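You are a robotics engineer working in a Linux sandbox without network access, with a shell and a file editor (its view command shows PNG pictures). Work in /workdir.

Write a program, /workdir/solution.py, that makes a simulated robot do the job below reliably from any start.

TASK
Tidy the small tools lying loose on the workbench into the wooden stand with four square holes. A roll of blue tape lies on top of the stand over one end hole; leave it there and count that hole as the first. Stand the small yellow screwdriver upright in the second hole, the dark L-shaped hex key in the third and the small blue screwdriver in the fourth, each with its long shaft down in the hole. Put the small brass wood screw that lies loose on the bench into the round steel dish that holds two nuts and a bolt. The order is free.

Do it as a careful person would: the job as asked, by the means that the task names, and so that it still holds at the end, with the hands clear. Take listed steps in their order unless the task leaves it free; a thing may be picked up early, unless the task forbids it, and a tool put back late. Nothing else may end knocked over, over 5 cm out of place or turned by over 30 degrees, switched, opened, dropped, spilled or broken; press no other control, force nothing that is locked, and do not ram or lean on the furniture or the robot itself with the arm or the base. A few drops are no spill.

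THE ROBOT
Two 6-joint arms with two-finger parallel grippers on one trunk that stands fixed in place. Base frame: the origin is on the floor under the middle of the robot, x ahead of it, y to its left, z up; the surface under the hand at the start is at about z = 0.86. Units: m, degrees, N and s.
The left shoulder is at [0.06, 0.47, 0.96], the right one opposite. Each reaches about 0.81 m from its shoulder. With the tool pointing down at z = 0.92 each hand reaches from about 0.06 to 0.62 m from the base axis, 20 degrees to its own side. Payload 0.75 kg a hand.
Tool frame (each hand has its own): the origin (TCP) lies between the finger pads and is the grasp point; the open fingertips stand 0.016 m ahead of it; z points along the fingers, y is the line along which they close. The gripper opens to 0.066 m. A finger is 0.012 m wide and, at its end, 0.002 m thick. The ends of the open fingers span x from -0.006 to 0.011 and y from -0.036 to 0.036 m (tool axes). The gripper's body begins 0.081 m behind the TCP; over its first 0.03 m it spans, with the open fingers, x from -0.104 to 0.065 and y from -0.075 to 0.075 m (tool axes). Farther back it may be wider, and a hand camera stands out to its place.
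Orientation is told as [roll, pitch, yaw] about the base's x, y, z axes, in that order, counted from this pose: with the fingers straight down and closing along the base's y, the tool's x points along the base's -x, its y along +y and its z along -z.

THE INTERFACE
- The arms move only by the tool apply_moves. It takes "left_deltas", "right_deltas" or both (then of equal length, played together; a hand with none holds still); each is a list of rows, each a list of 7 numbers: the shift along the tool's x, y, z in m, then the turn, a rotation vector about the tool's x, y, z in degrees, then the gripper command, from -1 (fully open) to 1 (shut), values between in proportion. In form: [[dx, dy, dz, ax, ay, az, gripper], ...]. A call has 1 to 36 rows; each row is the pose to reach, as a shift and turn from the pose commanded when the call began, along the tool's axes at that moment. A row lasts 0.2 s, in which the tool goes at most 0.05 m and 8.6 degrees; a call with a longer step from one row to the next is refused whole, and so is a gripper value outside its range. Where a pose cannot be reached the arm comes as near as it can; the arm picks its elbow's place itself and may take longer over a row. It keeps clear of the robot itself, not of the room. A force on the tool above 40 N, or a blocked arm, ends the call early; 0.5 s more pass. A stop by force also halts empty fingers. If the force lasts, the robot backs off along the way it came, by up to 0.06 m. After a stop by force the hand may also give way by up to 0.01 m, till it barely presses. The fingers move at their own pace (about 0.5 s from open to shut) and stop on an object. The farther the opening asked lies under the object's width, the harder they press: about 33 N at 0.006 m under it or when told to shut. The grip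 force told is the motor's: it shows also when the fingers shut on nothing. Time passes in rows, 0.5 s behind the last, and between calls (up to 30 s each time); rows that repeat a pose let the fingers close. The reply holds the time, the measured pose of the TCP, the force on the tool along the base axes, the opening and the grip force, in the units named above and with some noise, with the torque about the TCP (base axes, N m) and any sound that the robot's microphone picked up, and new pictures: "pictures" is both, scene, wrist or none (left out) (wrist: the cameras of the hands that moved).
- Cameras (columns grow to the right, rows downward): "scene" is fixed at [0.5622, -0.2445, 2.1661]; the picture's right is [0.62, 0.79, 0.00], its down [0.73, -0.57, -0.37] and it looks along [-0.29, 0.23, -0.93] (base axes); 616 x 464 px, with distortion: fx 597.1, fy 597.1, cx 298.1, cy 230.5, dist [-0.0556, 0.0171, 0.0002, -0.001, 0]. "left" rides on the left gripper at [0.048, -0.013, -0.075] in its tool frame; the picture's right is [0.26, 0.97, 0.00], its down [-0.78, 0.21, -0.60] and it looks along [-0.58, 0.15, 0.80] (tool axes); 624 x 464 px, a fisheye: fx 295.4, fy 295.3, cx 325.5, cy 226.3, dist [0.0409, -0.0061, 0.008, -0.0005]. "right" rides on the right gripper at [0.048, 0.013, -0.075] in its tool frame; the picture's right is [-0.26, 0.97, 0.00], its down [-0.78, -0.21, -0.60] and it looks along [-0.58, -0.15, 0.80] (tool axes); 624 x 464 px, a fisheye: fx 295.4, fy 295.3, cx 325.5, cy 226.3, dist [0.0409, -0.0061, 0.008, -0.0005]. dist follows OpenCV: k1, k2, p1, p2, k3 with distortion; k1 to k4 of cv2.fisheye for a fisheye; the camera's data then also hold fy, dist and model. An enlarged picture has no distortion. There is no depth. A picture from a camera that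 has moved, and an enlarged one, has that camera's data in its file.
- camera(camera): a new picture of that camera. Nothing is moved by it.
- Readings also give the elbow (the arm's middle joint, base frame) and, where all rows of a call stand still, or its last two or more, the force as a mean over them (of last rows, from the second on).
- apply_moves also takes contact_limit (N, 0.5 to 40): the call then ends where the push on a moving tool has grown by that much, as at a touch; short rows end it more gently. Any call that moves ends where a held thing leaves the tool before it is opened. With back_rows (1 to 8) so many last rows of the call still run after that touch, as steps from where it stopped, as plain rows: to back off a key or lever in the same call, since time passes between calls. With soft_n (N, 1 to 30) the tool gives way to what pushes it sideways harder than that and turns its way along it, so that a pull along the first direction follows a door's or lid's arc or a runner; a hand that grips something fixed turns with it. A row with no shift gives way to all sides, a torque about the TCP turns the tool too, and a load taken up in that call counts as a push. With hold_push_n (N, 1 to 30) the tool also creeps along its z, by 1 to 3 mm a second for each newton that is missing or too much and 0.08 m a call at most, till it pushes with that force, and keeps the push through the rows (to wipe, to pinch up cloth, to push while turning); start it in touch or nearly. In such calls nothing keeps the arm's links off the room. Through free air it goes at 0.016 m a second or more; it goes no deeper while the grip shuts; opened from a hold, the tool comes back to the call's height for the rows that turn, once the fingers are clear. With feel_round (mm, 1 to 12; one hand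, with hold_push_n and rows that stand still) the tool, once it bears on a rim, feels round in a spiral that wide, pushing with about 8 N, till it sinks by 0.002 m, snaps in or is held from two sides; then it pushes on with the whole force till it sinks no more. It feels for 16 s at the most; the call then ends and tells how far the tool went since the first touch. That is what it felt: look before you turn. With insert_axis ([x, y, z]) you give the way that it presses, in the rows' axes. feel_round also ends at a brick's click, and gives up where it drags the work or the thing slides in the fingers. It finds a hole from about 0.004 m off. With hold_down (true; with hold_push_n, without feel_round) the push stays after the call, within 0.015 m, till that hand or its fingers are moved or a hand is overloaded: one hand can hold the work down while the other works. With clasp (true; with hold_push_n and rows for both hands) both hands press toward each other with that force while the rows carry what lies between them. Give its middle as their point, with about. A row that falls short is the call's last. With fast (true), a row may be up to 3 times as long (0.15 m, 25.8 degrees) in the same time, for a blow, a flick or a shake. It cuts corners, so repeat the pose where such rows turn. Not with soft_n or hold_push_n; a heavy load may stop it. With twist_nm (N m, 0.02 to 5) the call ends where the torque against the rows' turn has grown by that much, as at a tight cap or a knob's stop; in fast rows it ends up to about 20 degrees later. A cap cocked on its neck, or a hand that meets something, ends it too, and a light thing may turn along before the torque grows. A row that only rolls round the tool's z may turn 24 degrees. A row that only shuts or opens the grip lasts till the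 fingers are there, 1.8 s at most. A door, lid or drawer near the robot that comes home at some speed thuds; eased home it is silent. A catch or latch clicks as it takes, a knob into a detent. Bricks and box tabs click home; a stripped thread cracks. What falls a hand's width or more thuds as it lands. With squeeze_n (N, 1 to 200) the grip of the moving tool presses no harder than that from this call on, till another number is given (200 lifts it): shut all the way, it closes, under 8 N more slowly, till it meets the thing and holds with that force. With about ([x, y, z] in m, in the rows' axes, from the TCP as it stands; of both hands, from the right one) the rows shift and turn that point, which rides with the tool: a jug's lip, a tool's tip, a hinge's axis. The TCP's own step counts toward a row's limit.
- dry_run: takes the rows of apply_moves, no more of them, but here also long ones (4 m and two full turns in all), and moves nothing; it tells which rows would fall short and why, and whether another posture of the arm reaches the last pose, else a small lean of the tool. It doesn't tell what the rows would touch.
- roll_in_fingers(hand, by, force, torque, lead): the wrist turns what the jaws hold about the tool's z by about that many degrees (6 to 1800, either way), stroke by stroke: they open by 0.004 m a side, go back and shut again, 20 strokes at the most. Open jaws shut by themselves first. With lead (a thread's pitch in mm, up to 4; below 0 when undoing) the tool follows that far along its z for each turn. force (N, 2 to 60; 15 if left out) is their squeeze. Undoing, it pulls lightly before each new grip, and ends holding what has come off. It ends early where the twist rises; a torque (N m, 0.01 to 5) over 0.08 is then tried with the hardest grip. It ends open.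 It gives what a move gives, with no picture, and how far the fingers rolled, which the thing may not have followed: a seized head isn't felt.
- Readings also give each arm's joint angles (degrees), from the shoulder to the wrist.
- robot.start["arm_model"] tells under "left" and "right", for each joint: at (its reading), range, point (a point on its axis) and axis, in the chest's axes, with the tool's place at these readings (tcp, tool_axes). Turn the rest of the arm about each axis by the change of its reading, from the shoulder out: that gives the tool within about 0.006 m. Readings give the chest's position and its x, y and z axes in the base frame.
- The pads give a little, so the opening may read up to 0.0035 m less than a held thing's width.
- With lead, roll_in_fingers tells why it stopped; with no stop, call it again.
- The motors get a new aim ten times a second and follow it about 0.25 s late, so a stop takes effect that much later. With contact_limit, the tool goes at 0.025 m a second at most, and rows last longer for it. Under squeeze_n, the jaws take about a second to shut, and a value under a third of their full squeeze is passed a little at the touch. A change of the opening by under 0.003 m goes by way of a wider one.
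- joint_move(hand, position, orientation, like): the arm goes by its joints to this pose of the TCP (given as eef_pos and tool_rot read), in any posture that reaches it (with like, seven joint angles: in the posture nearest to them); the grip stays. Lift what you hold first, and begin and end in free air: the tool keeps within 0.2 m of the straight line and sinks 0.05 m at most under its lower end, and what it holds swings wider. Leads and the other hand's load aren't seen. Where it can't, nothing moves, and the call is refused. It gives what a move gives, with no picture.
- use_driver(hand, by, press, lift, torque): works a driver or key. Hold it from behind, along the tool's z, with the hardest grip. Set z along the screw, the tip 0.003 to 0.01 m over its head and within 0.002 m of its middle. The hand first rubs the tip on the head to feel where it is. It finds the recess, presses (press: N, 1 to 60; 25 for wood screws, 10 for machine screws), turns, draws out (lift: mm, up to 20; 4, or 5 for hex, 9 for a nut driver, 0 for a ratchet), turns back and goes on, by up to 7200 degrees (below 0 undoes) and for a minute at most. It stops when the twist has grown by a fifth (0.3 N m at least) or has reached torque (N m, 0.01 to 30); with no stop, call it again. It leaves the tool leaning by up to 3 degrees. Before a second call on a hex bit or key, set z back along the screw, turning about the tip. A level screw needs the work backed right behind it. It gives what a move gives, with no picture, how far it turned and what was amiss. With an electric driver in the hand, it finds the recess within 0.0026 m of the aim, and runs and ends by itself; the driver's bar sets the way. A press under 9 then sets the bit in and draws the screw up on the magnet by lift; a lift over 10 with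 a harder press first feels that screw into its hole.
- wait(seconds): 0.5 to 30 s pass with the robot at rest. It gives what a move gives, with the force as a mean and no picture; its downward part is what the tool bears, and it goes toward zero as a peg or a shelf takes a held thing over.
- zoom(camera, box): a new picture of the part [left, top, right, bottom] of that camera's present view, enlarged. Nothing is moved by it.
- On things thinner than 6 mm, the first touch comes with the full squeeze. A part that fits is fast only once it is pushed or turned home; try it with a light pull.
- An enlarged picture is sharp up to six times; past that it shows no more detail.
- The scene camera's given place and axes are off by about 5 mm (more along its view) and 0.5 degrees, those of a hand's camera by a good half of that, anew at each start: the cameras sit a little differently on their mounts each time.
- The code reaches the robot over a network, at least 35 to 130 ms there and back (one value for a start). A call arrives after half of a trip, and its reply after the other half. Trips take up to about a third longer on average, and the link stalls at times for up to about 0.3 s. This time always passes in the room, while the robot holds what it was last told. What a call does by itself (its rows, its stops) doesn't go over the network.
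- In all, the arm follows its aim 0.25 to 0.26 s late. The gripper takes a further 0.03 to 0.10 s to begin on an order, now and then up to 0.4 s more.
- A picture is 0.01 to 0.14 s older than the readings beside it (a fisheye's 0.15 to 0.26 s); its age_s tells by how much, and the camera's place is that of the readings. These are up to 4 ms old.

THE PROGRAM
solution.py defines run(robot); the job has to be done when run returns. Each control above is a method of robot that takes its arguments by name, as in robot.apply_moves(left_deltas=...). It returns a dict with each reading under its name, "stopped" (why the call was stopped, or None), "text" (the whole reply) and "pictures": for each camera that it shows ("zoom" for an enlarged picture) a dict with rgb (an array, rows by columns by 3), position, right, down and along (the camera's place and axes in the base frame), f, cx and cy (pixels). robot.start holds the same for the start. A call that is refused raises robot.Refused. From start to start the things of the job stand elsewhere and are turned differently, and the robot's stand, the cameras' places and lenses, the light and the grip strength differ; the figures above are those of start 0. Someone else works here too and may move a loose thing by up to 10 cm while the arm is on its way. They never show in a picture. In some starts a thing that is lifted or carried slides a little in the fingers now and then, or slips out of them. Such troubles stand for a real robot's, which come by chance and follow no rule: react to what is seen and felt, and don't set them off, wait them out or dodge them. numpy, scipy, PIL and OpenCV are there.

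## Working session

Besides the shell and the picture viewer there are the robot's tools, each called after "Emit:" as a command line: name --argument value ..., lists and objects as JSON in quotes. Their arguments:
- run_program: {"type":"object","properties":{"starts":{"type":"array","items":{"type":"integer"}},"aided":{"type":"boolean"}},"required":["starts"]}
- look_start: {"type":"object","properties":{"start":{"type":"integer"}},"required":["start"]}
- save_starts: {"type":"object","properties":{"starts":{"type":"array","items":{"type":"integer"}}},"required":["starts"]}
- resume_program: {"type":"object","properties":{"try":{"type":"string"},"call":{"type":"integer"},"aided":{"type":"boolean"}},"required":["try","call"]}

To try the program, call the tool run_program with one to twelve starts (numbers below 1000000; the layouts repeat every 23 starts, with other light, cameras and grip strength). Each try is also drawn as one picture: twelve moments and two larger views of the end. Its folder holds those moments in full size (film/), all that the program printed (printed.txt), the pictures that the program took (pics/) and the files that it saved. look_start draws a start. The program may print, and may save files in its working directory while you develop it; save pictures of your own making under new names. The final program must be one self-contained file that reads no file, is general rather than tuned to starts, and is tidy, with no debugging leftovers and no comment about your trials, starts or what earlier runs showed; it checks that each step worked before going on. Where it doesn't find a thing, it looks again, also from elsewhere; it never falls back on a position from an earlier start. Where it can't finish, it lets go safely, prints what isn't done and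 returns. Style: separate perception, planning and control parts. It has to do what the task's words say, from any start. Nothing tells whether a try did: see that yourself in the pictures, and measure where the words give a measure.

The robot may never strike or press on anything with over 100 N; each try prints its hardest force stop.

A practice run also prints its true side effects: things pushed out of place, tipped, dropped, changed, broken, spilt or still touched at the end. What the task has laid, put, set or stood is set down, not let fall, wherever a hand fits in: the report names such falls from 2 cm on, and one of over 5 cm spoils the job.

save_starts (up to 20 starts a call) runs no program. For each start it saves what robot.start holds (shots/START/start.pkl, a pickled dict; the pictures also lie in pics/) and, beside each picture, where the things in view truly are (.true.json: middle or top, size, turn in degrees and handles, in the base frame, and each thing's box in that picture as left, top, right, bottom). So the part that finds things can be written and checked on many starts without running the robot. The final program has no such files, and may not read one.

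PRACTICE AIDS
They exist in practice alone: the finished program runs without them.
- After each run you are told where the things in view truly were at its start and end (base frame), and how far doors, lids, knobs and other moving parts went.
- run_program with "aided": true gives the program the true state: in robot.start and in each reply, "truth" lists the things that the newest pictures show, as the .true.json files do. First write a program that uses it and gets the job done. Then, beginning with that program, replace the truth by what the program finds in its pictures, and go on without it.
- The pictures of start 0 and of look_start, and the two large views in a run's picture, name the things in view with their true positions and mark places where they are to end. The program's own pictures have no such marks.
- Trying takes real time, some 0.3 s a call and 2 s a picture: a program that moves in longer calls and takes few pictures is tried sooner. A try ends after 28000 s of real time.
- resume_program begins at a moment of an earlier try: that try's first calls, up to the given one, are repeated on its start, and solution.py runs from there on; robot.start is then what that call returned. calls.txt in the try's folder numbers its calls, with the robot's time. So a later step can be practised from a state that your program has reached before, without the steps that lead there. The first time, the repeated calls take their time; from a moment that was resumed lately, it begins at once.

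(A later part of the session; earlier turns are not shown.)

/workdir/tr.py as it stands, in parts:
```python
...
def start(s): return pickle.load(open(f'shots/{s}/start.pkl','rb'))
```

View /tmp/m0.png

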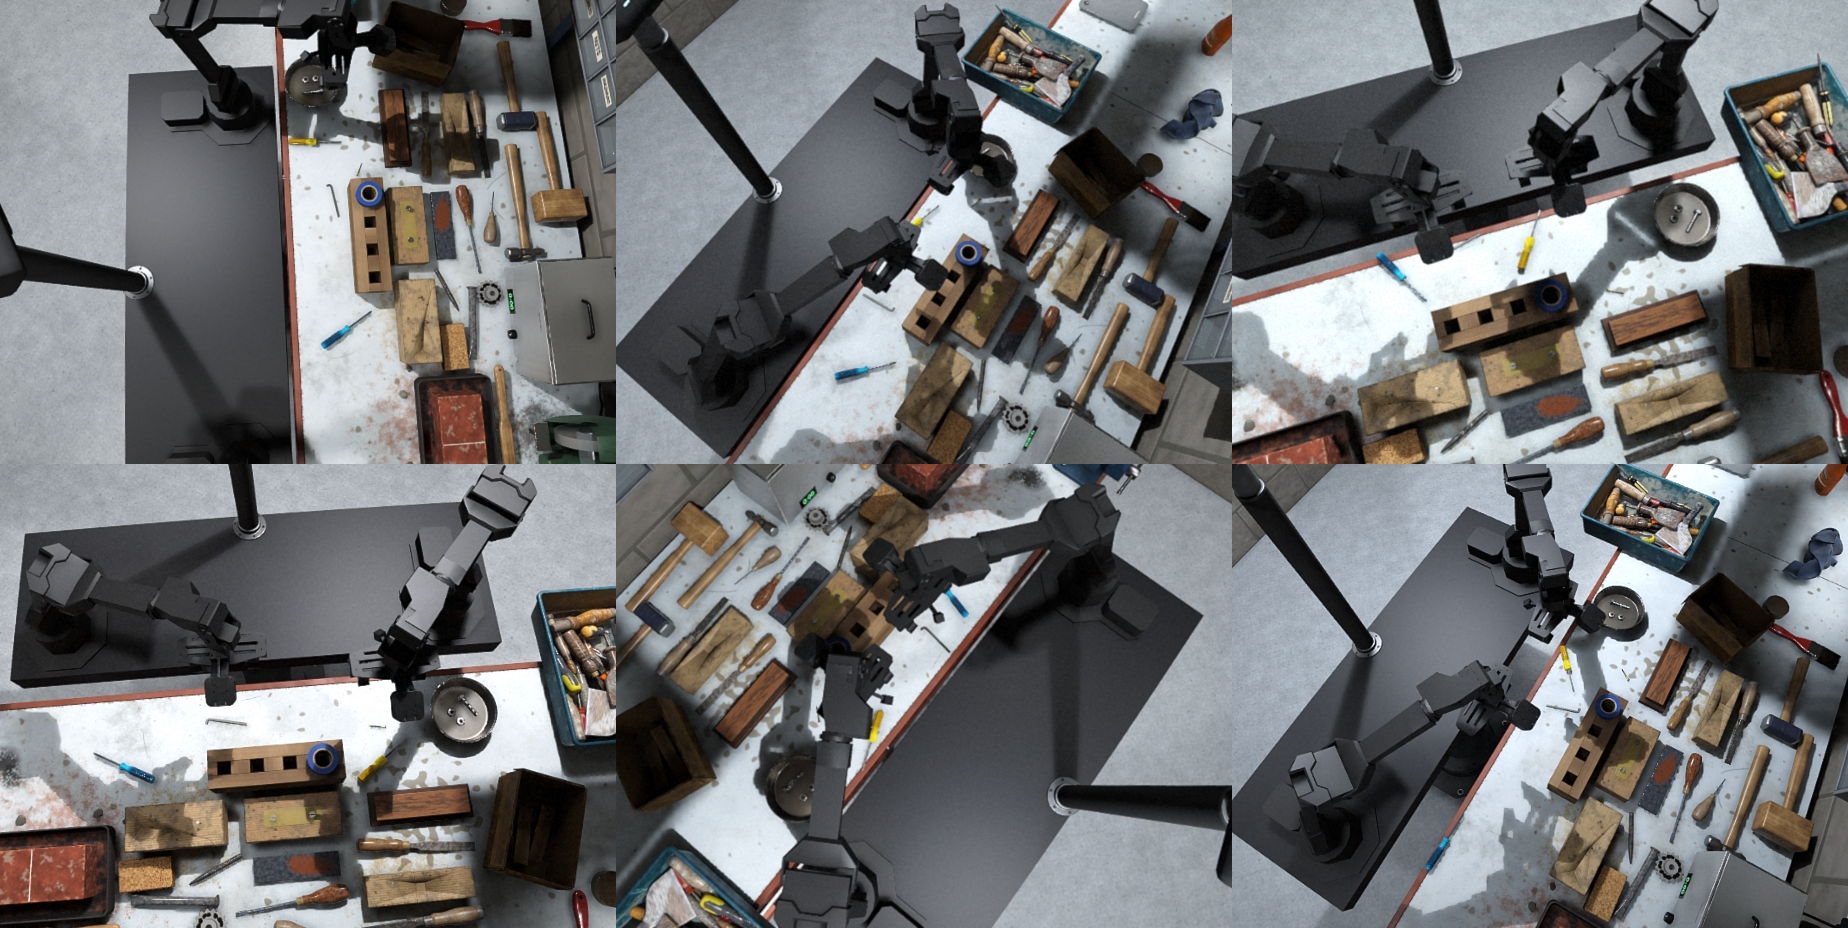

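View /tmp/m0.png

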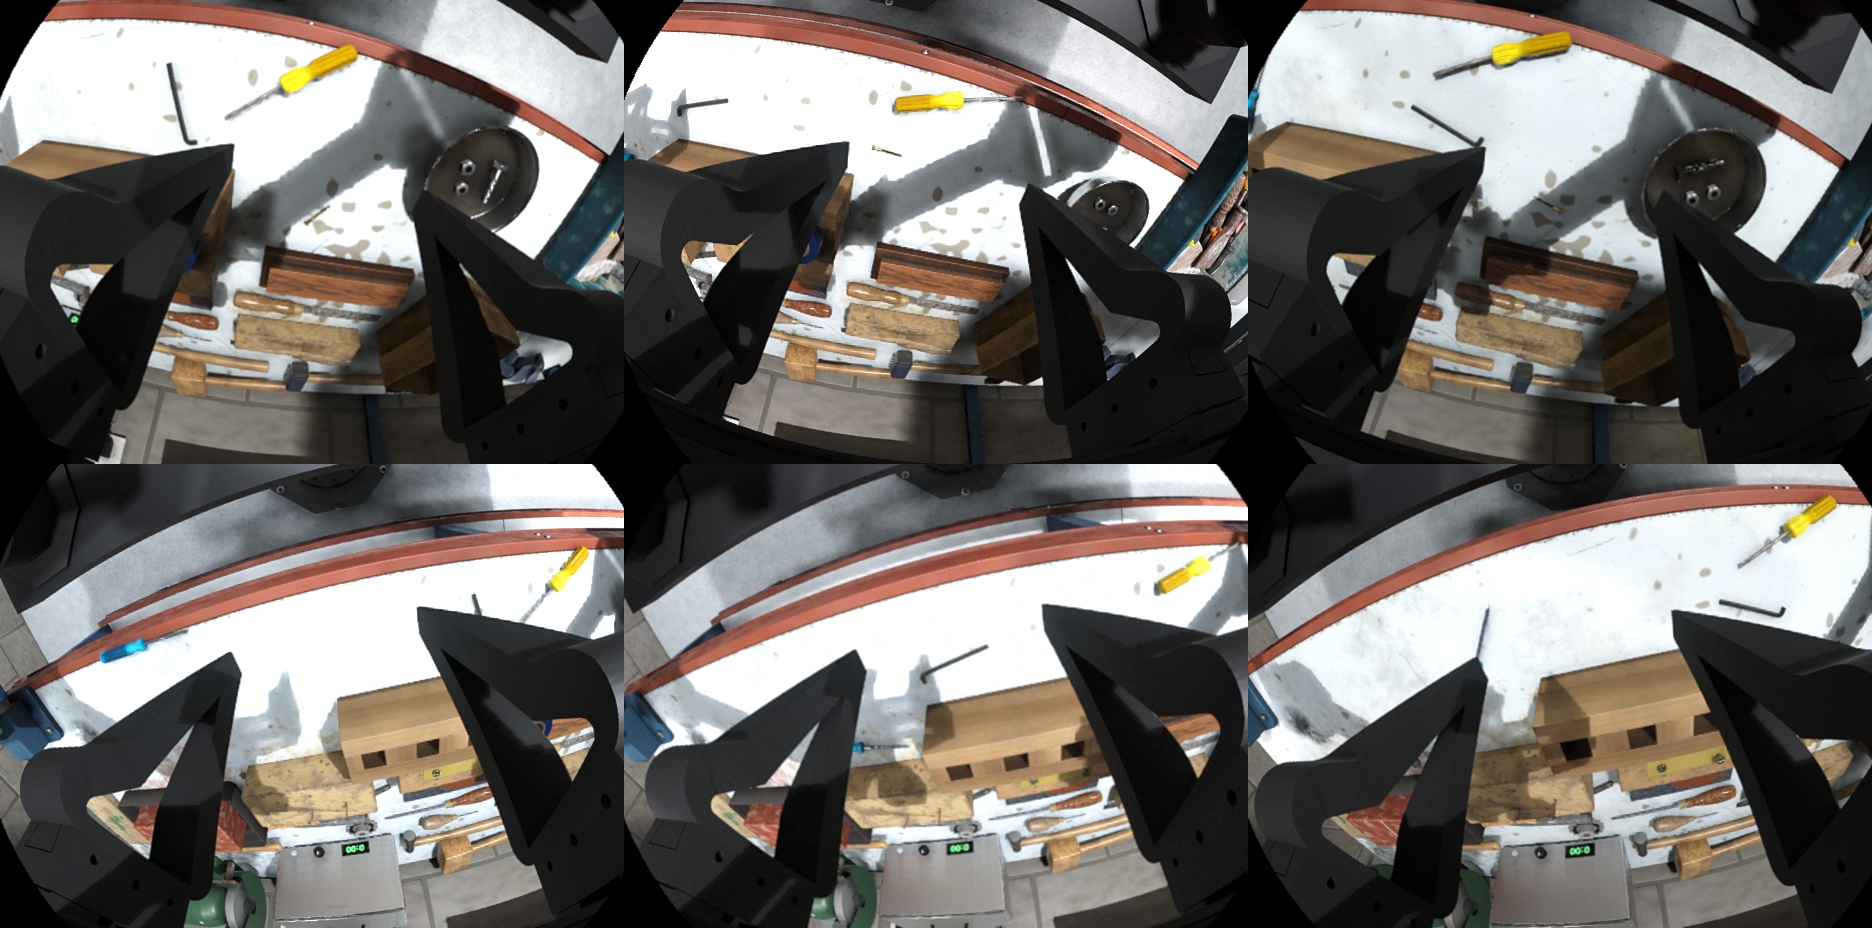

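```bash
cd /workdir; cat > solution.py <<'E'
import numpy as np, pickle, time, os
from scipy.spatial.transform import Rotation as Rot
R0=np.diag([-1.,1,-1])
def Rof(rpy): return Rot.from_euler('xyz',rpy,degrees=True).as_matrix()@R0
LOG=[]
class Arm:
    def __init__(s,robot,h):
        s.r=robot;s.h=h;s.p=np.array(robot.start[h+'_eef_pos']);s.R=Rof(robot.start[h+'_tool_rot']);s.g=-1
    def go(s,p,R,g=None,hold=2,**k):
        if g is not None:s.g=g
        d=s.R.T@(np.array(p)-s.p);w=Rot.from_matrix(s.R.T@R).as_rotvec(degrees=True)
        n=max(1,int(np.ceil(max(np.linalg.norm(d)/.03,np.linalg.norm(w)/8))))
        rows=[[*(d*i/n),*(w*i/n),s.g] for i in list(range(1,n+1))+[n]*hold]
        o=s.r.apply_moves(**{s.h+'_deltas':[[float(x) for x in r] for r in rows]},**k)
        s.p=np.array(p,float);s.R=R
        print('CMD',s.h,p,Rot.from_matrix(R@R0).as_euler('xyz',degrees=True).round(1),'->',o[s.h+'_eef_pos'],o[s.h+'_tool_rot'],o[s.h+'_contact_force'],o[s.h+'_joint angles'],o['stopped'],o['time_s'])
        LOG.append(o)
        return o
def run(robot):
    print(os.getcwd(),[x for x in dir(robot) if x[0]!='_'])
    L=Arm(robot,'left');R=Arm(robot,'right')
    o=L.go([.30,.47,1.15],Rof([0,0,0]),pictures='both');print(o['text']);print(o.keys())
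    o=L.go([.22,.66,1.2],Rof([0,0,40]))
    o=R.go([.22,-.66,1.2],Rof([0,0,-40]),pictures='both')
    for b in [[200,300,303,410],[260,270,420,400],[320,190,423,290],[380,160,483,250]]:
        o=robot.zoom(camera='scene',box=b);LOG.append(o)
        print(o['text'],{k:(v if k!='rgb' else v.shape) for k,v in o['pictures']['zoom'].items()})
    o=robot.dry_run(right_deltas=[[0,0,.1,0,0,0,-1],[-.9,0,0,0,0,0,-1]]);print(o)
    o=R.go([.26,-.106,1.0],Rof([0,0,0]),pictures='both')
    o=robot.zoom(camera='right',box=[200,100,440,280]);LOG.append(o)
    print(o['text'],{k:(v if k!='rgb' else v.shape) for k,v in o['pictures']['zoom'].items()})
    o=R.go([.26,-.106,1.0],Rof([0,0,0]),g=1,hold=5,pictures='wrist')
    print(o['text'])
    o=R.go([.26,-.106,1.0],Rof([0,0,0]),g=0,hold=5,pictures='wrist')
    print(o['right_opening'])
    o=R.go([.24,-.106,.92],Rof([0,-30,0]),g=0,pictures='both')
    o=R.go([.3,-.106,1.05],Rof([0,-30,0]),g=0)
    o=R.go([.4,-.06,1.05],Rof([0,-60,0]),g=0.6,pictures='both')
    o=R.go([.3,-.35,1.05],Rof([0,0,0]),g=0.6)
    o=R.go([.3,-.35,.91],Rof([0,0,0]),g=0.6)
    o=R.go([.3,-.35,.85],Rof([0,0,0]),g=0.6,contact_limit=4,pictures='both');print(o['text'])
    o=robot.apply_moves(right_deltas=[[0,0,0,0,0,0,.6]]*3);print(o['text'])
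    o=robot.apply_moves(right_deltas=[[0,0,-.04,0,0,0,.6]]*3);print(o['text'])
    print(o.get('truth'))
    pickle.dump(LOG,open('log.pkl','wb'))
E
```

```text
(no output)
```

Emit:
run_program --starts '[0]' --aided true

```text
start 0: the program ran to its end; ended at 37 s after 20 calls; force stops 0; side effects: none; picture: runs/003_start0/film.png
truly, at the start (base frame, m): blue screwdriver middle [0.313, -0.223, 0.868], turned -17.0 degrees; fourth hole of the tool stand top [0.4, -0.126, 0.872], turned -90.0 degrees; stout hex key middle [0.263, -0.106, 0.863], turned -9.0 degrees; third hole of the tool stand top [0.4, -0.059, 0.872], turned -90.0 degrees; yellow screwdriver middle [0.23, 0.179, 0.87], turned 112.0 degrees; brass wood screw middle [0.37, 0.209, 0.863], turned -39.0 degrees; steel parts dish middle [0.286, 0.36, 0.881], turned -93.0 degrees; insulating tape middle [0.4, 0.075, 0.959], turned -90.0 degrees; tool stand middle [0.4, -0.02, 0.905], turned -90.0 degrees; nail middle [0.505, -0.18, 0.946], slid to 0.0 (shut 0.0, open 0.029); right screw middle [0.505, -0.035, 0.909], turned to 0.0 degrees (shut -1080.0, open 0.0); left screw middle [0.505, 0.045, 0.917], turned to -1080.0 degrees (shut -1080.0, open 0.0); nut middle [0.269, 0.345, 0.878], turned -83.0 degrees; beech block with a brass plate middle [0.505, 0.005, 0.883], turned -90.0 degrees; bolt middle [0.308, 0.359, 0.883], turned -93.0 degrees; nut middle [0.269, 0.373, 0.878], turned -88.0 degrees
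truly, at the end (base frame, m): blue screwdriver middle [0.313, -0.223, 0.868], turned -17.0 degrees; fourth hole of the tool stand top [0.4, -0.126, 0.872], turned -90.0 degrees; stout hex key middle [0.298, -0.034, 0.863], turned -38.0 degrees; third hole of the tool stand top [0.4, -0.059, 0.872], turned -90.0 degrees; yellow screwdriver middle [0.23, 0.179, 0.87], turned 112.0 degrees; brass wood screw middle [0.37, 0.209, 0.863], turned -39.0 degrees; steel parts dish middle [0.286, 0.36, 0.881], turned -93.0 degrees; mortar lump middle [0.463, -0.415, 0.865], turned -40.0 degrees; mortar lump middle [0.482, -0.353, 0.864], turned -90.0 degrees; pine block middle [0.505, -0.235, 0.895], turned -90.0 degrees; nail middle [0.505, -0.18, 0.946], slid to 0.0 (shut 0.0, open 0.029); big screwdriver middle [0.205, 0.642, 0.896], turned -172.0 degrees; oak chisel middle [0.238, 0.716, 0.901], turned 21.0 degrees; sanding block middle [0.595, -0.305, 0.875], turned -88.0 degrees; maroon screwdriver middle [0.226, 0.662, 0.889], turned -172.0 degrees; orange pliers middle [0.261, 0.744, 0.899], turned -155.0 degrees
truly, parts that move: nail slides from 0 (shut) to 29 (open) mm: 0 at the start, 0 to 0 on the way, 0 at the end; right screw turns from -1080 (shut) to 0 (open) degrees: 0 at the start, 0 to 0 on the way, 0 at the end; left screw turns from -1080 (shut) to 0 (open) degrees: -1080 at the start, -1080 to -1080 on the way, -1080 at the end; vice jaw slides from 0 (shut) to 80 (open) mm: 0 at the start, 0 to 0 on the way, 0 at the end; orange pliers handle turns from 0 (shut) to 28 (open) degrees: 0 at the start, 0 to 0 on the way, 0 at the end; left screw thread slides from -8 (shut) to 0 (open) mm: -7.5 at the start, -7.5 to -7.5 on the way, -7.5 at the end
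_elbow: [0.0711, -0.4648, 1.2662]
right joints allow a turn about the tool's z of: [150.0, -200.0]
chest position: [-0.0, -0.0, 0.9599]
chest axes: [[1.0, 0.0, 0.0], [0.0, 1.0, 0.0], [0.0, 0.0, 1.0]]
[{'name': 'blue screwdriver', 'centre': [0.313, -0.223, 0.868], 'size': [0.155, 0.017, 0.017], 'yaw': -17.0, 'tilt': 0, 'foot_top_z': [0.859, 0.878]}, {'name': 'fourth hole of the tool stand', 'top': [0.4, -0.126, 0.872], 'size': [0.028, 0.028], 'yaw': -90.0}, {'name': 'stout hex key', 'centre': [0.298, -0.034, 0.863], 'size': [0.093, 0.015, 0.006], 'yaw': -38.0, 'tilt': 0, 'foot_top_z': [0.86, 0.866]}, {'name': 'third hole of the tool stand', 'top': [0.4, -0.059, 0.872], 'size': [0.028, 0.028], 'yaw': -90.0}, {'name': 'yellow screwdriver', 'centre': [0.23, 0.179, 0.87], 'size': [0.144, 0.019, 0.019], 'yaw': 112.0, 'tilt': 1, 'foot_top_z': [0.859, 0.881]}, {'name': 'brass wood screw', 'centre': [0.37, 0.209, 0.863], 'size': [0.04, 0.007, 0.007], 'yaw': -39.0, 'tilt': 3, 'foot_top_z': [0.858, 0.867]}, {'name': 'steel parts dish', 'centre': [0.286, 0.36, 0.881], 'size': [0.15, 0.146, 0.042], 'yaw': -93.0, 'tilt': 0, 'foot_top_z': [0.86, 0.902]}, {'name': 'mortar lump', 'centre': [0.463, -0.415, 0.865], 'size': [0.025, 0.018, 0.01], 'yaw': -40.0, 'tilt': 0, 'foot_top_z': [0.86, 0.87]}, {'name': 'mortar lump', 'centre': [0.482, -0.353, 0.864], 'size': [0.018, 0.017, 0.008], 'yaw': -90.0, 'tilt': 0, 'foot_top_z': [0.86, 0.868]}, {'name': 'pine block', 'centre': [0.505, -0.235, 0.895], 'size': [0.2, 0.09, 0.07], 'yaw': -90.0, 'tilt': 0, 'foot_top_z': [0.86, 0.93]}, {'name': 'big screwdriver', 'centre': [0.205, 0.642, 0.896], 'size': [0.184, 0.029, 0.029], 'yaw': -172.0, 'tilt': 17, 'foot_top_z': [0.856, 0.936]}, {'name': 'oak chisel', 'centre': [0.238, 0.716, 0.901], 'size': [0.202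, 0.03, 0.03], 'yaw': 21.0, 'tilt': 2, 'foot_top_z': [0.885, 0.918]}, {'name': 'sanding block', 'centre': [0.595, -0.305, 0.875], 'size': [0.11, 0.062, 0.03], 'yaw': -88.0, 'tilt': 0, 'foot_top_z': [0.86, 0.89]}, {'name': 'maroon screwdriver', 'centre': [0.226, 0.662, 0.889], 'size': [0.134, 0.019, 0.019], 'yaw': -172.0, 'tilt': 10, 'foot_top_z': [0.868, 0.91]}, {'name': 'orange pliers', 'centre': [0.261, 0.744, 0.899], 'size': [0.117, 0.028, 0.011], 'yaw': -155.0, 'tilt': 11, 'foot_top_z': [0.891, 0.908]}, {'name': 'orange pliers handle', 'centre': [0.244, 0.744, 0.898], 'moves': 'turns', 'axis': [0.08, -0.18, -0.98], 'pivot': [0.243, 0.742, 0.898], 'now': 0.0, 'shut_open': [0.0, 28.0]}]
```

```bash
cd /workdir; ls runs/003_start0 runs/003_start0/pics | head -70 | tr '\n' ' '; grep -v "^\[{'name" runs/003_start0/printed.txt | cut -c1-700 | grep -v "^left_\|^chest" | head -120
```

```text
runs/003_start0: calls.txt film film.png log.pkl pics printed.txt solution.py  runs/003_start0/pics: 000_left.json 000_left.png 000_right.json 000_right.png 000_scene.json 000_scene.png 001_left.json 001_left.png 001_scene.json 001_scene.png 003_right.json 003_right.png 003_scene.json 003_scene.png 004_zoom.json 004_zoom.png 005_zoom.json 005_zoom.png 006_zoom.json 006_zoom.png 007_zoom.json 007_zoom.png 009_right.json 009_right.png 009_scene.json 009_scene.png 010_zoom.json 010_zoom.png 011_right.json 011_right.png 012_right.json 012_right.png 013_right.json 013_right.png 013_scene.json 013_scene.png 015_right.json 015_right.png 015_scene.json 015_scene.png 019_right.json 019_right.png 019_scene.json 019_scene.png /workdir/runs/003_start0 ['Refused', 'start']
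CMD left [0.3, 0.47, 1.15] [0. 0. 0.] -> [0.2996, 0.4726, 1.1441] [-0.9, 0.7, 0.1] [-3.5, -1.2, -9.1] [-1.4, -20.0, 0.0, 94.2, 0.9, 106.5, -1.0] None 3.6
time_s: 3.6
right_eef_pos: [0.2819, -0.0691, 1.0869]
right_tool_rot: [-0.7, 0.3, 0.1]
right_contact_force: [0.2, 0.2, 0.7]
right_mean force: [0.87, 0.37, 0.76]
right_wrist_torque: [-0.09, 0.15, 0.01]
right_opening: 0.066
right_finger_force: 0.1
right_joint angles: [61.1, 22.5, 0.0, 53.6, 0.0, 104.7, 60.9]
right_elbow: [0.142, -0.3212, 1.2139]
left joints allow a turn about the tool's z of: [170.0, -170.0]
dict_keys(['stopped', 'text', 'time_s', 'left_eef_pos', 'left_tool_rot', 'left_contact_force', 'left_mean force', 'left_wrist_torque', 'left_opening', 'left_finger_force', 'left_joint angles', 'left_elbow', 'right_eef_pos', 'right_tool_rot', 'right_contact_force', 'right_mean force', 'right_wrist_torque', 'right_opening', 'right_finger_force', 'right_joint angles', 'right_elbow', "left joints allow a turn about the tool's z of", 'chest position', 'chest axes', 'truth', 'pictures'])
CMD left [0.22, 0.66, 1.2] [ 0.  0. 40.] -> [0.2181, 0.662, 1.1927] [-1.2, 1.0, 40.0] [-4.8, -8.0, -13.3] [-51.3, -14.7, 0.0, 79.7, 1.1, 116.3, -10.8] None 6.2
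CMD right [0.22, -0.66, 1.2] [  0.   0. -40.] -> [0.2178, -0.6628, 1.1944] [1.3, 0.8, -40.0] [-5.5, 10.6, -15.2] [-51.7, -14.6, 0.0, 79.2, 1.3, 116.5, -11.2] None 11.3
4.16 times; it has an f, cx and cy of its own {'position': array([ 0.5622, -0.2445,  2.1661]), 'right': array([0.6156, 0.7881, 0.    ]), 'down': array([ 0.7308, -0.5709, -0.3741]), 'along': array([-0.2948,  0.2303, -0.9274]), 'f': 2486.6, 'cx': 502.9, 'cy': -289.9, 'age_s': 0.097, 'rgb': (462, 616, 3)}
3.52 times; it has an f, cx and cy of its own {'position': array([ 0.5622, -0.2445,  2.1661]), 'right': array([0.6156, 0.7881, 0.    ]), 'down': array([ 0.7308, -0.5709, -0.3741]), 'along': array([-0.2948,  0.2303, -0.9274]), 'f': 2103.5, 'cx': 158.9, 'cy': -139.2, 'age_s': 0.09, 'rgb': (462, 616, 3)}
4.61 times; it has an f, cx and cy of its own {'position': array([ 0.5622, -0.2445,  2.1661]), 'right': array([0.6156, 0.7881, 0.    ]), 'down': array([ 0.7308, -0.5709, -0.3741]), 'along': array([-0.2948,  0.2303, -0.9274]), 'f': 2751.0, 'cx': -31.3, 'cy': 186.9, 'age_s': 0.093, 'rgb': (462, 616, 3)}
5.10 times; it has an f, cx and cy of its own {'position': array([ 0.5622, -0.2445,  2.1661]), 'right': array([0.6156, 0.7881, 0.    ]), 'down': array([ 0.7308, -0.5709, -0.3741]), 'along': array([-0.2948,  0.2303, -0.9274]), 'f': 3046.2, 'cx': -376.4, 'cy': 361.9, 'age_s': 0.086, 'rgb': (462, 616, 3)}
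{'stopped': None, 'text': 'right hand would fall short: row 2 (row 2: joint 5 at its end (1 is at the shoulder); short by 0.666 m and 0.0 degrees; no clear posture reaches the last pose from here)', 'right hand would fall short': 'row 2 (row 2: joint 5 at its end (1 is at the shoulder); short by 0.666 m and 0.0 degrees; no clear posture reaches the last pose from here)', 'truth': [{'name': 'blue screwdriver', 'centre': [0.313, -0.223, 0.868], 'size': [0.155, 0.017, 0.017], 'yaw': -17.0, 'tilt': 0, 'foot_top_z': [0.859, 0.878]}, {'name': 'fourth hole of the tool stand', 'top': [0.4, -0.126, 0.872], 'size': [0.028, 0.028], 'yaw': -90.0}, {'name': 'stout hex key', 'centre': [0.263, -0.106, 0.86
CMD right [0.26, -0.106, 1.0] [0. 0. 0.] -> [0.2598, -0.1096, 1.0026] [0.3, 0.1, -0.2] [-8.3, -15.4, -6.6] [60.9, 10.7, 0.0, 87.2, 0.2, 81.9, 61.0] None 16.6
2.33 times; it has an f, cx and cy of its own {'position': array([ 0.2117, -0.0979,  1.0773]), 'right': array([0.2597, 0.9657, 0.0057]), 'down': array([ 0.7755, -0.212 ,  0.5948]), 'along': array([ 0.5757, -0.15  , -0.8039]), 'f': 688.4, 'cx': 327.7, 'cy': 410.1, 'age_s': 0.195, 'rgb': (624, 624, 3)}
CMD right [0.26, -0.106, 1.0] [0. 0. 0.] -> [0.2601, -0.109, 1.0033] [0.4, 0.0, -0.2] [-7.2, -13.1, -4.1] [60.9, 10.7, 0.0, 87.1, 0.2, 81.9, 61.0] None 19.1
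time_s: 19.1
right_eef_pos: [0.2601, -0.109, 1.0033]
right_tool_rot: [0.4, 0.0, -0.2]
right_contact_force: [-7.2, -13.1, -4.1]
right_mean force: [-6.18, -13.11, -5.0]
right_wrist_torque: [0.24, -0.06, 0.02]
right_opening: 0.0
right_finger_force: 25.8
right_joint angles: [60.9, 10.7, 0.0, 87.1, 0.2, 81.9, 61.0]
right_elbow: [0.1161, -0.37, 1.2439]
right joints allow a turn about the tool's z of: [110.0, -230.0]
CMD right [0.26, -0.106, 1.0] [0. 0. 0.] -> [0.2602, -0.1086, 1.0036] [0.4, 0.0, -0.2] [-5.5, -11.5, -4.6] [60.9, 10.7, 0.0, 87.0, 0.2, 81.9, 61.0] None 21.0
0.033
CMD right [0.24, -0.106, 0.92] [  0. -30.   0.] -> [0.241, -0.1031, 0.9255] [0.8, -30.2, -0.6] [1.5, 5.5, 5.7] [77.5, 10.2, 0.0, 109.0, -35.0, 58.3, 96.0] None 22.8
CMD right [0.3, -0.106, 1.05] [  0. -30.   0.] -> [0.2979, -0.1054, 1.0413] [-1.2, -29.4, 0.8] [-1.1, -3.5, -9.7] [69.2, 6.9, 0.0, 89.9, -28.7, 74.7, 74.3] None 24.8
CMD right [0.4, -0.06, 1.05] [  0. -60.   0.] -> [0.3958, -0.0636, 1.0533] [-0.5, -59.7, 0.6] [-7.5, -16.4, -4.1] [68.1, 17.5, 0.0, 86.7, -62.9, 64.2, 91.6] None 26.6
CMD right [0.3, -0.35, 1.05] [0. 0. 0.] -> [0.3013, -0.3497, 1.0476] [0.5, 0.1, 0.1] [11.9, 7.5, 3.6] [26.1, -16.9, 0.0, 110.1, 0.5, 86.7, 25.9] None 29.7
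CMD right [0.3, -0.35, 0.91] [0. 0. 0.] -> [0.3008, -0.3484, 0.9149] [0.9, -0.7, 0.1] [1.6, 1.4, 8.1] [26.4, -9.9, 0.0, 130.1, 0.6, 58.8, 25.9] None 31.7
CMD right [0.3, -0.35, 0.85] [0. 0. 0.] -> [0.3013, -0.3479, 0.8769] [0.8, -0.4, 0.2] [-4.3, -2.2, -2.4] [26.5, -4.9, 0.0, 133.5, 0.7, 50.6, 25.8] stopped in row 3 (right hand): the force on the tool changed by as much as was asked; the commanded pose now lies on the row's line, as far along as the tool got 34.3
time_s: 34.3
right_eef_pos: [0.3013, -0.3479, 0.8769]
right_tool_rot: [0.8, -0.4, 0.2]
right_contact_force: [-4.3, -2.2, -2.4]
right_wrist_torque: [0.19, -0.41, 0.02]
right_opening: 0.013
right_finger_force: 0.0
right_joint angles: [26.5, -4.9, 0.0, 133.5, 0.7, 50.6, 25.8]
right_elbow: [0.09, -0.4548, 1.264]
right joints allow a turn about the tool's z of: [150.0, -200.0]
stopped in row 3 (right hand): the force on the tool changed by as much as was asked; the commanded pose now lies on the row's line, as far along as the tool got
time_s: 35.5
right_eef_pos: [0.301, -0.3476, 0.8769]
right_tool_rot: [0.9, -0.3, 0.1]
right_contact_force: [1.0, 1.1, 0.1]
right_mean force: [0.06, 0.33, -0.97]
right_wrist_torque: [0.04, -0.29, 0.04]
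right_opening: 0.013
right_finger_force: 0.1
right_joint angles: [26.5, -4.9, 0.0, 133.5, 0.8, 50.7, 25.8]
right_elbow: [0.09, -0.4548, 1.264]
right joints allow a turn about the tool's z of: [150.0, -200.0]
time_s: 36.6
right_eef_pos: [0.2966, -0.3496, 0.9103]
right_tool_rot: [0.3, 1.0, 0.2]
right_contact_force: [-0.5, -1.0, -10.6]
right_mean force: [-0.99, -0.95, -10.35]
right_wrist_torque: [0.2, -0.41, 0.0]
right_opening: 0.013
right_finger_force: 0.0
right_joint angles: [26.5, -9.0, 0.0, 130.2, 0.8, 59.7, 25.8]
right_elbow: [0.0711, -0.4648, 1.2662]
right joints allow a turn about the tool's z of: [150.0, -200.0]
```

View /workdir/runs/003_start0/film.png

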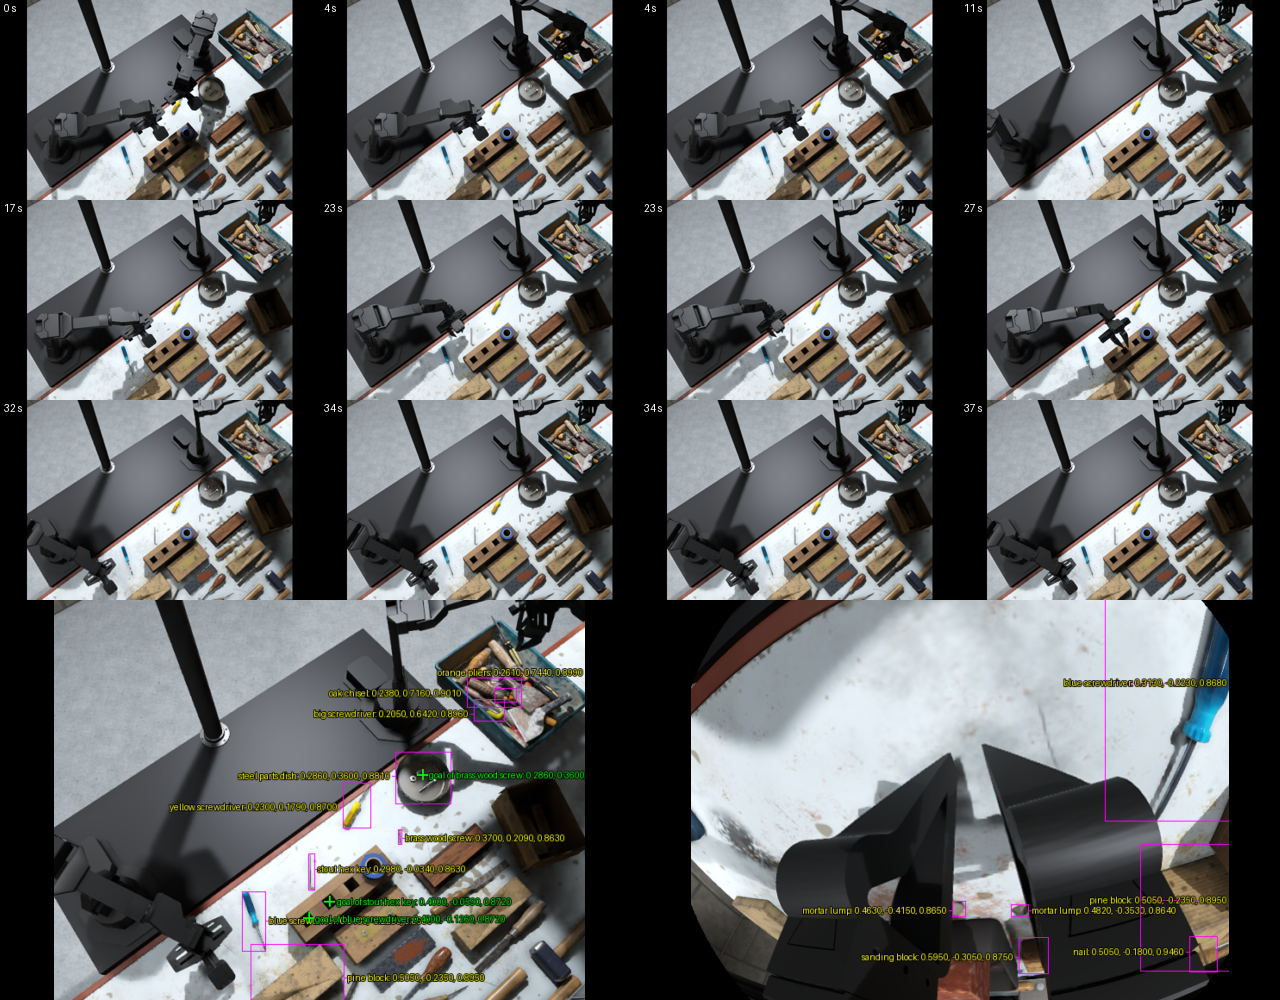

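```bash
cd /workdir; cat > mont.py <<'E'
import sys
from PIL import Image
def mont(files,out='/tmp/m0.png',cols=3,w=624,h=464):
    rows=(len(files)+cols-1)//cols
    W=Image.new('RGB',(w*cols,h*rows))
    for i,f in enumerate(files):
        im=Image.open(f) if isinstance(f,str) else Image.fromarray(f)
        s=min(w/im.width,h/im.height)
        if s!=1: im=im.resize((int(im.width*s),int(im.height*s)),Image.LANCZOS)
        W.paste(im,(i%cols*w,i//cols*h))
    W.save(out)
if __name__=='__main__':
    mont([sys.argv[1]+'/pics/'+a+'.png' for a in sys.argv[2:]])
E
python3 mont.py runs/003_start0 004_zoom 005_zoom 006_zoom 007_zoom 009_right 010_zoom 011_right 013_right 015_right
```

```text
(no output)
```

View /tmp/m0.png

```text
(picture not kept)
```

```bash
cd /workdir; cp solution.py exp1.py; python3 - <<'E'
s=open('exp1.py').read().split('def run(robot):')[0]
s=s.replace("print('CMD'","0 and print('CMD'")
s+='''
def run(robot):
    L=Arm(robot,'left');R=Arm(robot,'right')
    LOG.append(robot.start)
    L.go([.22,.66,1.2],Rof([0,0,40]))
    o=R.go([.22,-.66,1.2],Rof([0,0,-40]),pictures='scene')
    c=o['pictures']['scene']
    for y in [-.25,0,.25]:
        v=np.array([.5,y,.87])-c['position'];u=c['cx']+c['f']*(v@c['right'])/(v@c['along']);w=c['cy']+c['f']*(v@c['down'])/(v@c['along'])
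        u=np.clip(u,120,496);w=np.clip(w,90,374)
        LOG.append(robot.zoom(camera='scene',box=[int(u-120),int(w-90),int(u+120),int(w+90)]))
    rng=np.random.default_rng(1)
    for A,sg in [(R,-1),(L,1)]:
        base=np.array([.33,sg*.1,1.1])
        for d,r in [([0,.04,0],[0,0,0]),([0,-.04,0],[0,0,0]),([0,0,.04],[0,0,15]),([0,0,-.04],[0,0,-15]),([0,0,0],[15,15,0]),([0,0,0],[-15,-15,0])]:
            A.go(base+d,Rof(r),hold=0);A.go(base,Rof([0,0,0]),pictures='wrist')
        for i in range(22):
            p=[rng.uniform(.26,.45),sg*rng.uniform(-.1,.35),rng.uniform(1.03,1.14)]
            A.go(p,Rof([rng.uniform(-20,20),rng.uniform(-20,25),rng.uniform(-70,70)-sg*15]),pictures='wrist')
        A.go([.22,sg*.66,1.2],Rof([0,0,sg*40]))
    pickle.dump(LOG,open('log.pkl','wb'))
'''
open('solution.py','w').write(s)
E
```

```text
(no output)
```

Emit:
run_program --starts '[3,6]' --aided true

```text
start 3: the program ran to its end; ended at 177 s after 75 calls; force stops 0; side effects: none; picture: runs/004_start3/film.png
truly, at the start (base frame, m): blue screwdriver middle [0.369, -0.352, 0.868], turned -110.0 degrees; stout hex key middle [0.336, -0.163, 0.863], turned -88.0 degrees; yellow screwdriver middle [0.263, 0.331, 0.87], turned 89.0 degrees; brass wood screw middle [0.364, 0.134, 0.863], turned 24.0 degrees; steel parts dish middle [0.395, 0.404, 0.881], turned -79.0 degrees; insulating tape middle [0.45, 0.125, 0.959], turned -90.0 degrees; tool stand middle [0.45, 0.03, 0.905], turned -90.0 degrees; nail middle [0.555, -0.13, 0.946], slid to 0.0 (shut 0.0, open 0.029); right screw middle [0.555, 0.015, 0.909], turned to 0.0 degrees (shut -1080.0, open 0.0); nut middle [0.382, 0.385, 0.878], turned -69.0 degrees; left screw middle [0.555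, 0.095, 0.917], turned to -1080.0 degrees (shut -1080.0, open 0.0); nut middle [0.375, 0.412, 0.878], turned -74.0 degrees; pine block middle [0.555, -0.185, 0.895], turned -90.0 degrees; beech block with a brass plate middle [0.555, 0.055, 0.883], turned -90.0 degrees; bolt middle [0.417, 0.408, 0.883], turned -79.0 degrees; oilstone middle [0.552, 0.33, 0.876], turned -90.0 degrees
truly, at the end (base frame, m): blue screwdriver middle [0.369, -0.352, 0.868], turned -110.0 degrees; stout hex key middle [0.336, -0.163, 0.863], turned -88.0 degrees; yellow screwdriver middle [0.263, 0.331, 0.87], turned 89.0 degrees; brass wood screw middle [0.364, 0.134, 0.863], turned 24.0 degrees; steel parts dish middle [0.395, 0.404, 0.881], turned -79.0 degrees; vice screw bar middle [0.178, -0.73, 0.906], turned to 0.0 degrees (shut 0.0, open 200.0); vice jaw middle [0.253, -0.73, 0.93], slid to 0.0 (shut 0.0, open 0.08); grey bolster middle [0.4, 0.814, 0.914], turned -99.0 degrees; cold chisel middle [0.403, 0.789, 0.886], turned -166.0 degrees; clear screwdriver middle [0.368, 0.722, 0.893], turned 172.0 degrees; mortise chisel middle [0.36, 0.8, 0.888], turned -162.0 degrees; short packer middle [0.393, 0.877, 0.868], turned -171.0 degrees; marking awl middle [0.319, 0.711, 0.875], turned -176.0 degrees; rusty bolster middle [0.312, 0.826, 0.906], turned 179.0 degrees; black screwdriver middle [0.321, 0.893, 0.899], turned 179.0 degrees; orange pliers middle [0.311, 0.794, 0.899], turned -155.0 degrees
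truly, parts that move: nail slides from 0 (shut) to 29 (open) mm: 0 at the start, 0 to 0 on the way, 0 at the end; right screw turns from -1080 (shut) to 0 (open) degrees: 0 at the start, 0 to 0 on the way, 0 at the end; left screw turns from -1080 (shut) to 0 (open) degrees: -1080 at the start, -1080 to -1080 on the way, -1080 at the end; vice jaw slides from 0 (shut) to 80 (open) mm: 0 at the start, 0 to 0 on the way, 0 at the end; vice screw bar turns from 0 (shut) to 200 (open) degrees: 0 at the start, 0 to 0 on the way, 0 at the end; orange pliers handle turns from 0 (shut) to 28 (open) degrees: 0 at the start, 0 to 0 on the way, 0 at the end

start 6: the program ran to its end; ended at 179 s after 75 calls; force stops 0; side effects: none; picture: runs/004_start6/film.png
truly, at the start (base frame, m): blue screwdriver middle [0.309, -0.316, 0.868], turned 0.0 degrees; fourth hole of the tool stand top [0.45, -0.076, 0.872], turned -90.0 degrees; stout hex key middle [0.32, 0.028, 0.863], turned -84.0 degrees; third hole of the tool stand top [0.45, -0.009, 0.872], turned -90.0 degrees; yellow screwdriver middle [0.341, 0.204, 0.87], turned -124.0 degrees; second hole of the tool stand top [0.45, 0.058, 0.872], turned -90.0 degrees; brass wood screw middle [0.462, 0.242, 0.863], turned -43.0 degrees; steel parts dish middle [0.371, 0.493, 0.881], turned -148.0 degrees; insulating tape middle [0.45, 0.125, 0.959], turned -90.0 degrees; tool stand middle [0.45, 0.03, 0.905], turned -90.0 degrees; nail middle [0.555, -0.13, 0.946], slid to 0.0 (shut 0.0, open 0.029); right screw middle [0.555, 0.015, 0.909], turned to 0.0 degrees (shut -1080.0, open 0.0); left screw middle [0.555, 0.095, 0.917], turned to -1080.0 degrees (shut -1080.0, open 0.0); beech block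 with a brass plate middle [0.555, 0.055, 0.883], turned -90.0 degrees; pine block middle [0.555, -0.185, 0.895], turned -90.0 degrees; oilstone middle [0.552, 0.33, 0.876], turned -90.0 degrees
truly, at the end (base frame, m): blue screwdriver middle [0.309, -0.316, 0.868], turned 0.0 degrees; fourth hole of the tool stand top [0.45, -0.076, 0.872], turned -90.0 degrees; stout hex key middle [0.32, 0.028, 0.863], turned -84.0 degrees; third hole of the tool stand top [0.45, -0.009, 0.872], turned -90.0 degrees; yellow screwdriver middle [0.341, 0.204, 0.87], turned -124.0 degrees; second hole of the tool stand top [0.45, 0.058, 0.872], turned -90.0 degrees; brass wood screw middle [0.462, 0.242, 0.863], turned -43.0 degrees; steel parts dish middle [0.371, 0.493, 0.881], turned -148.0 degrees; vice screw bar middle [0.178, -0.73, 0.906], turned to 0.0 degrees (shut 0.0, open 200.0); vice jaw middle [0.253, -0.73, 0.93], slid to 0.0 (shut 0.0, open 0.08); grey bolster middle [0.4, 0.814, 0.914], turned -99.0 degrees; cold chisel middle [0.403, 0.789, 0.886], turned -166.0 degrees; clear screwdriver middle [0.368, 0.722, 0.893], turned 172.0 degrees; mortise chisel middle [0.36, 0.8, 0.888], turned -162.0 degrees; short packer middle [0.393, 0.877, 0.868], turned -171.0 degrees; rusty bolster middle [0.312, 0.826, 0.906], turned 179.0 degrees
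truly, parts that move: nail slides from 0 (shut) to 29 (open) mm: 0 at the start, 0 to 0 on the way, 0 at the end; right screw turns from -1080 (shut) to 0 (open) degrees: 0 at the start, 0 to 0 on the way, 0 at the end; left screw turns from -1080 (shut) to 0 (open) degrees: -1080 at the start, -1080 to -1080 on the way, -1080 at the end; vice jaw slides from 0 (shut) to 80 (open) mm: 0 at the start, 0 to 0 on the way, 0 at the end; orange pliers handle turns from 0 (shut) to 28 (open) degrees: 0 at the start, 0 to 0 on the way, 0 at the end; vice screw bar turns from 0 (shut) to 200 (open) degrees: 0 at the start, 0 to 0 on the way, 0 at the end
```

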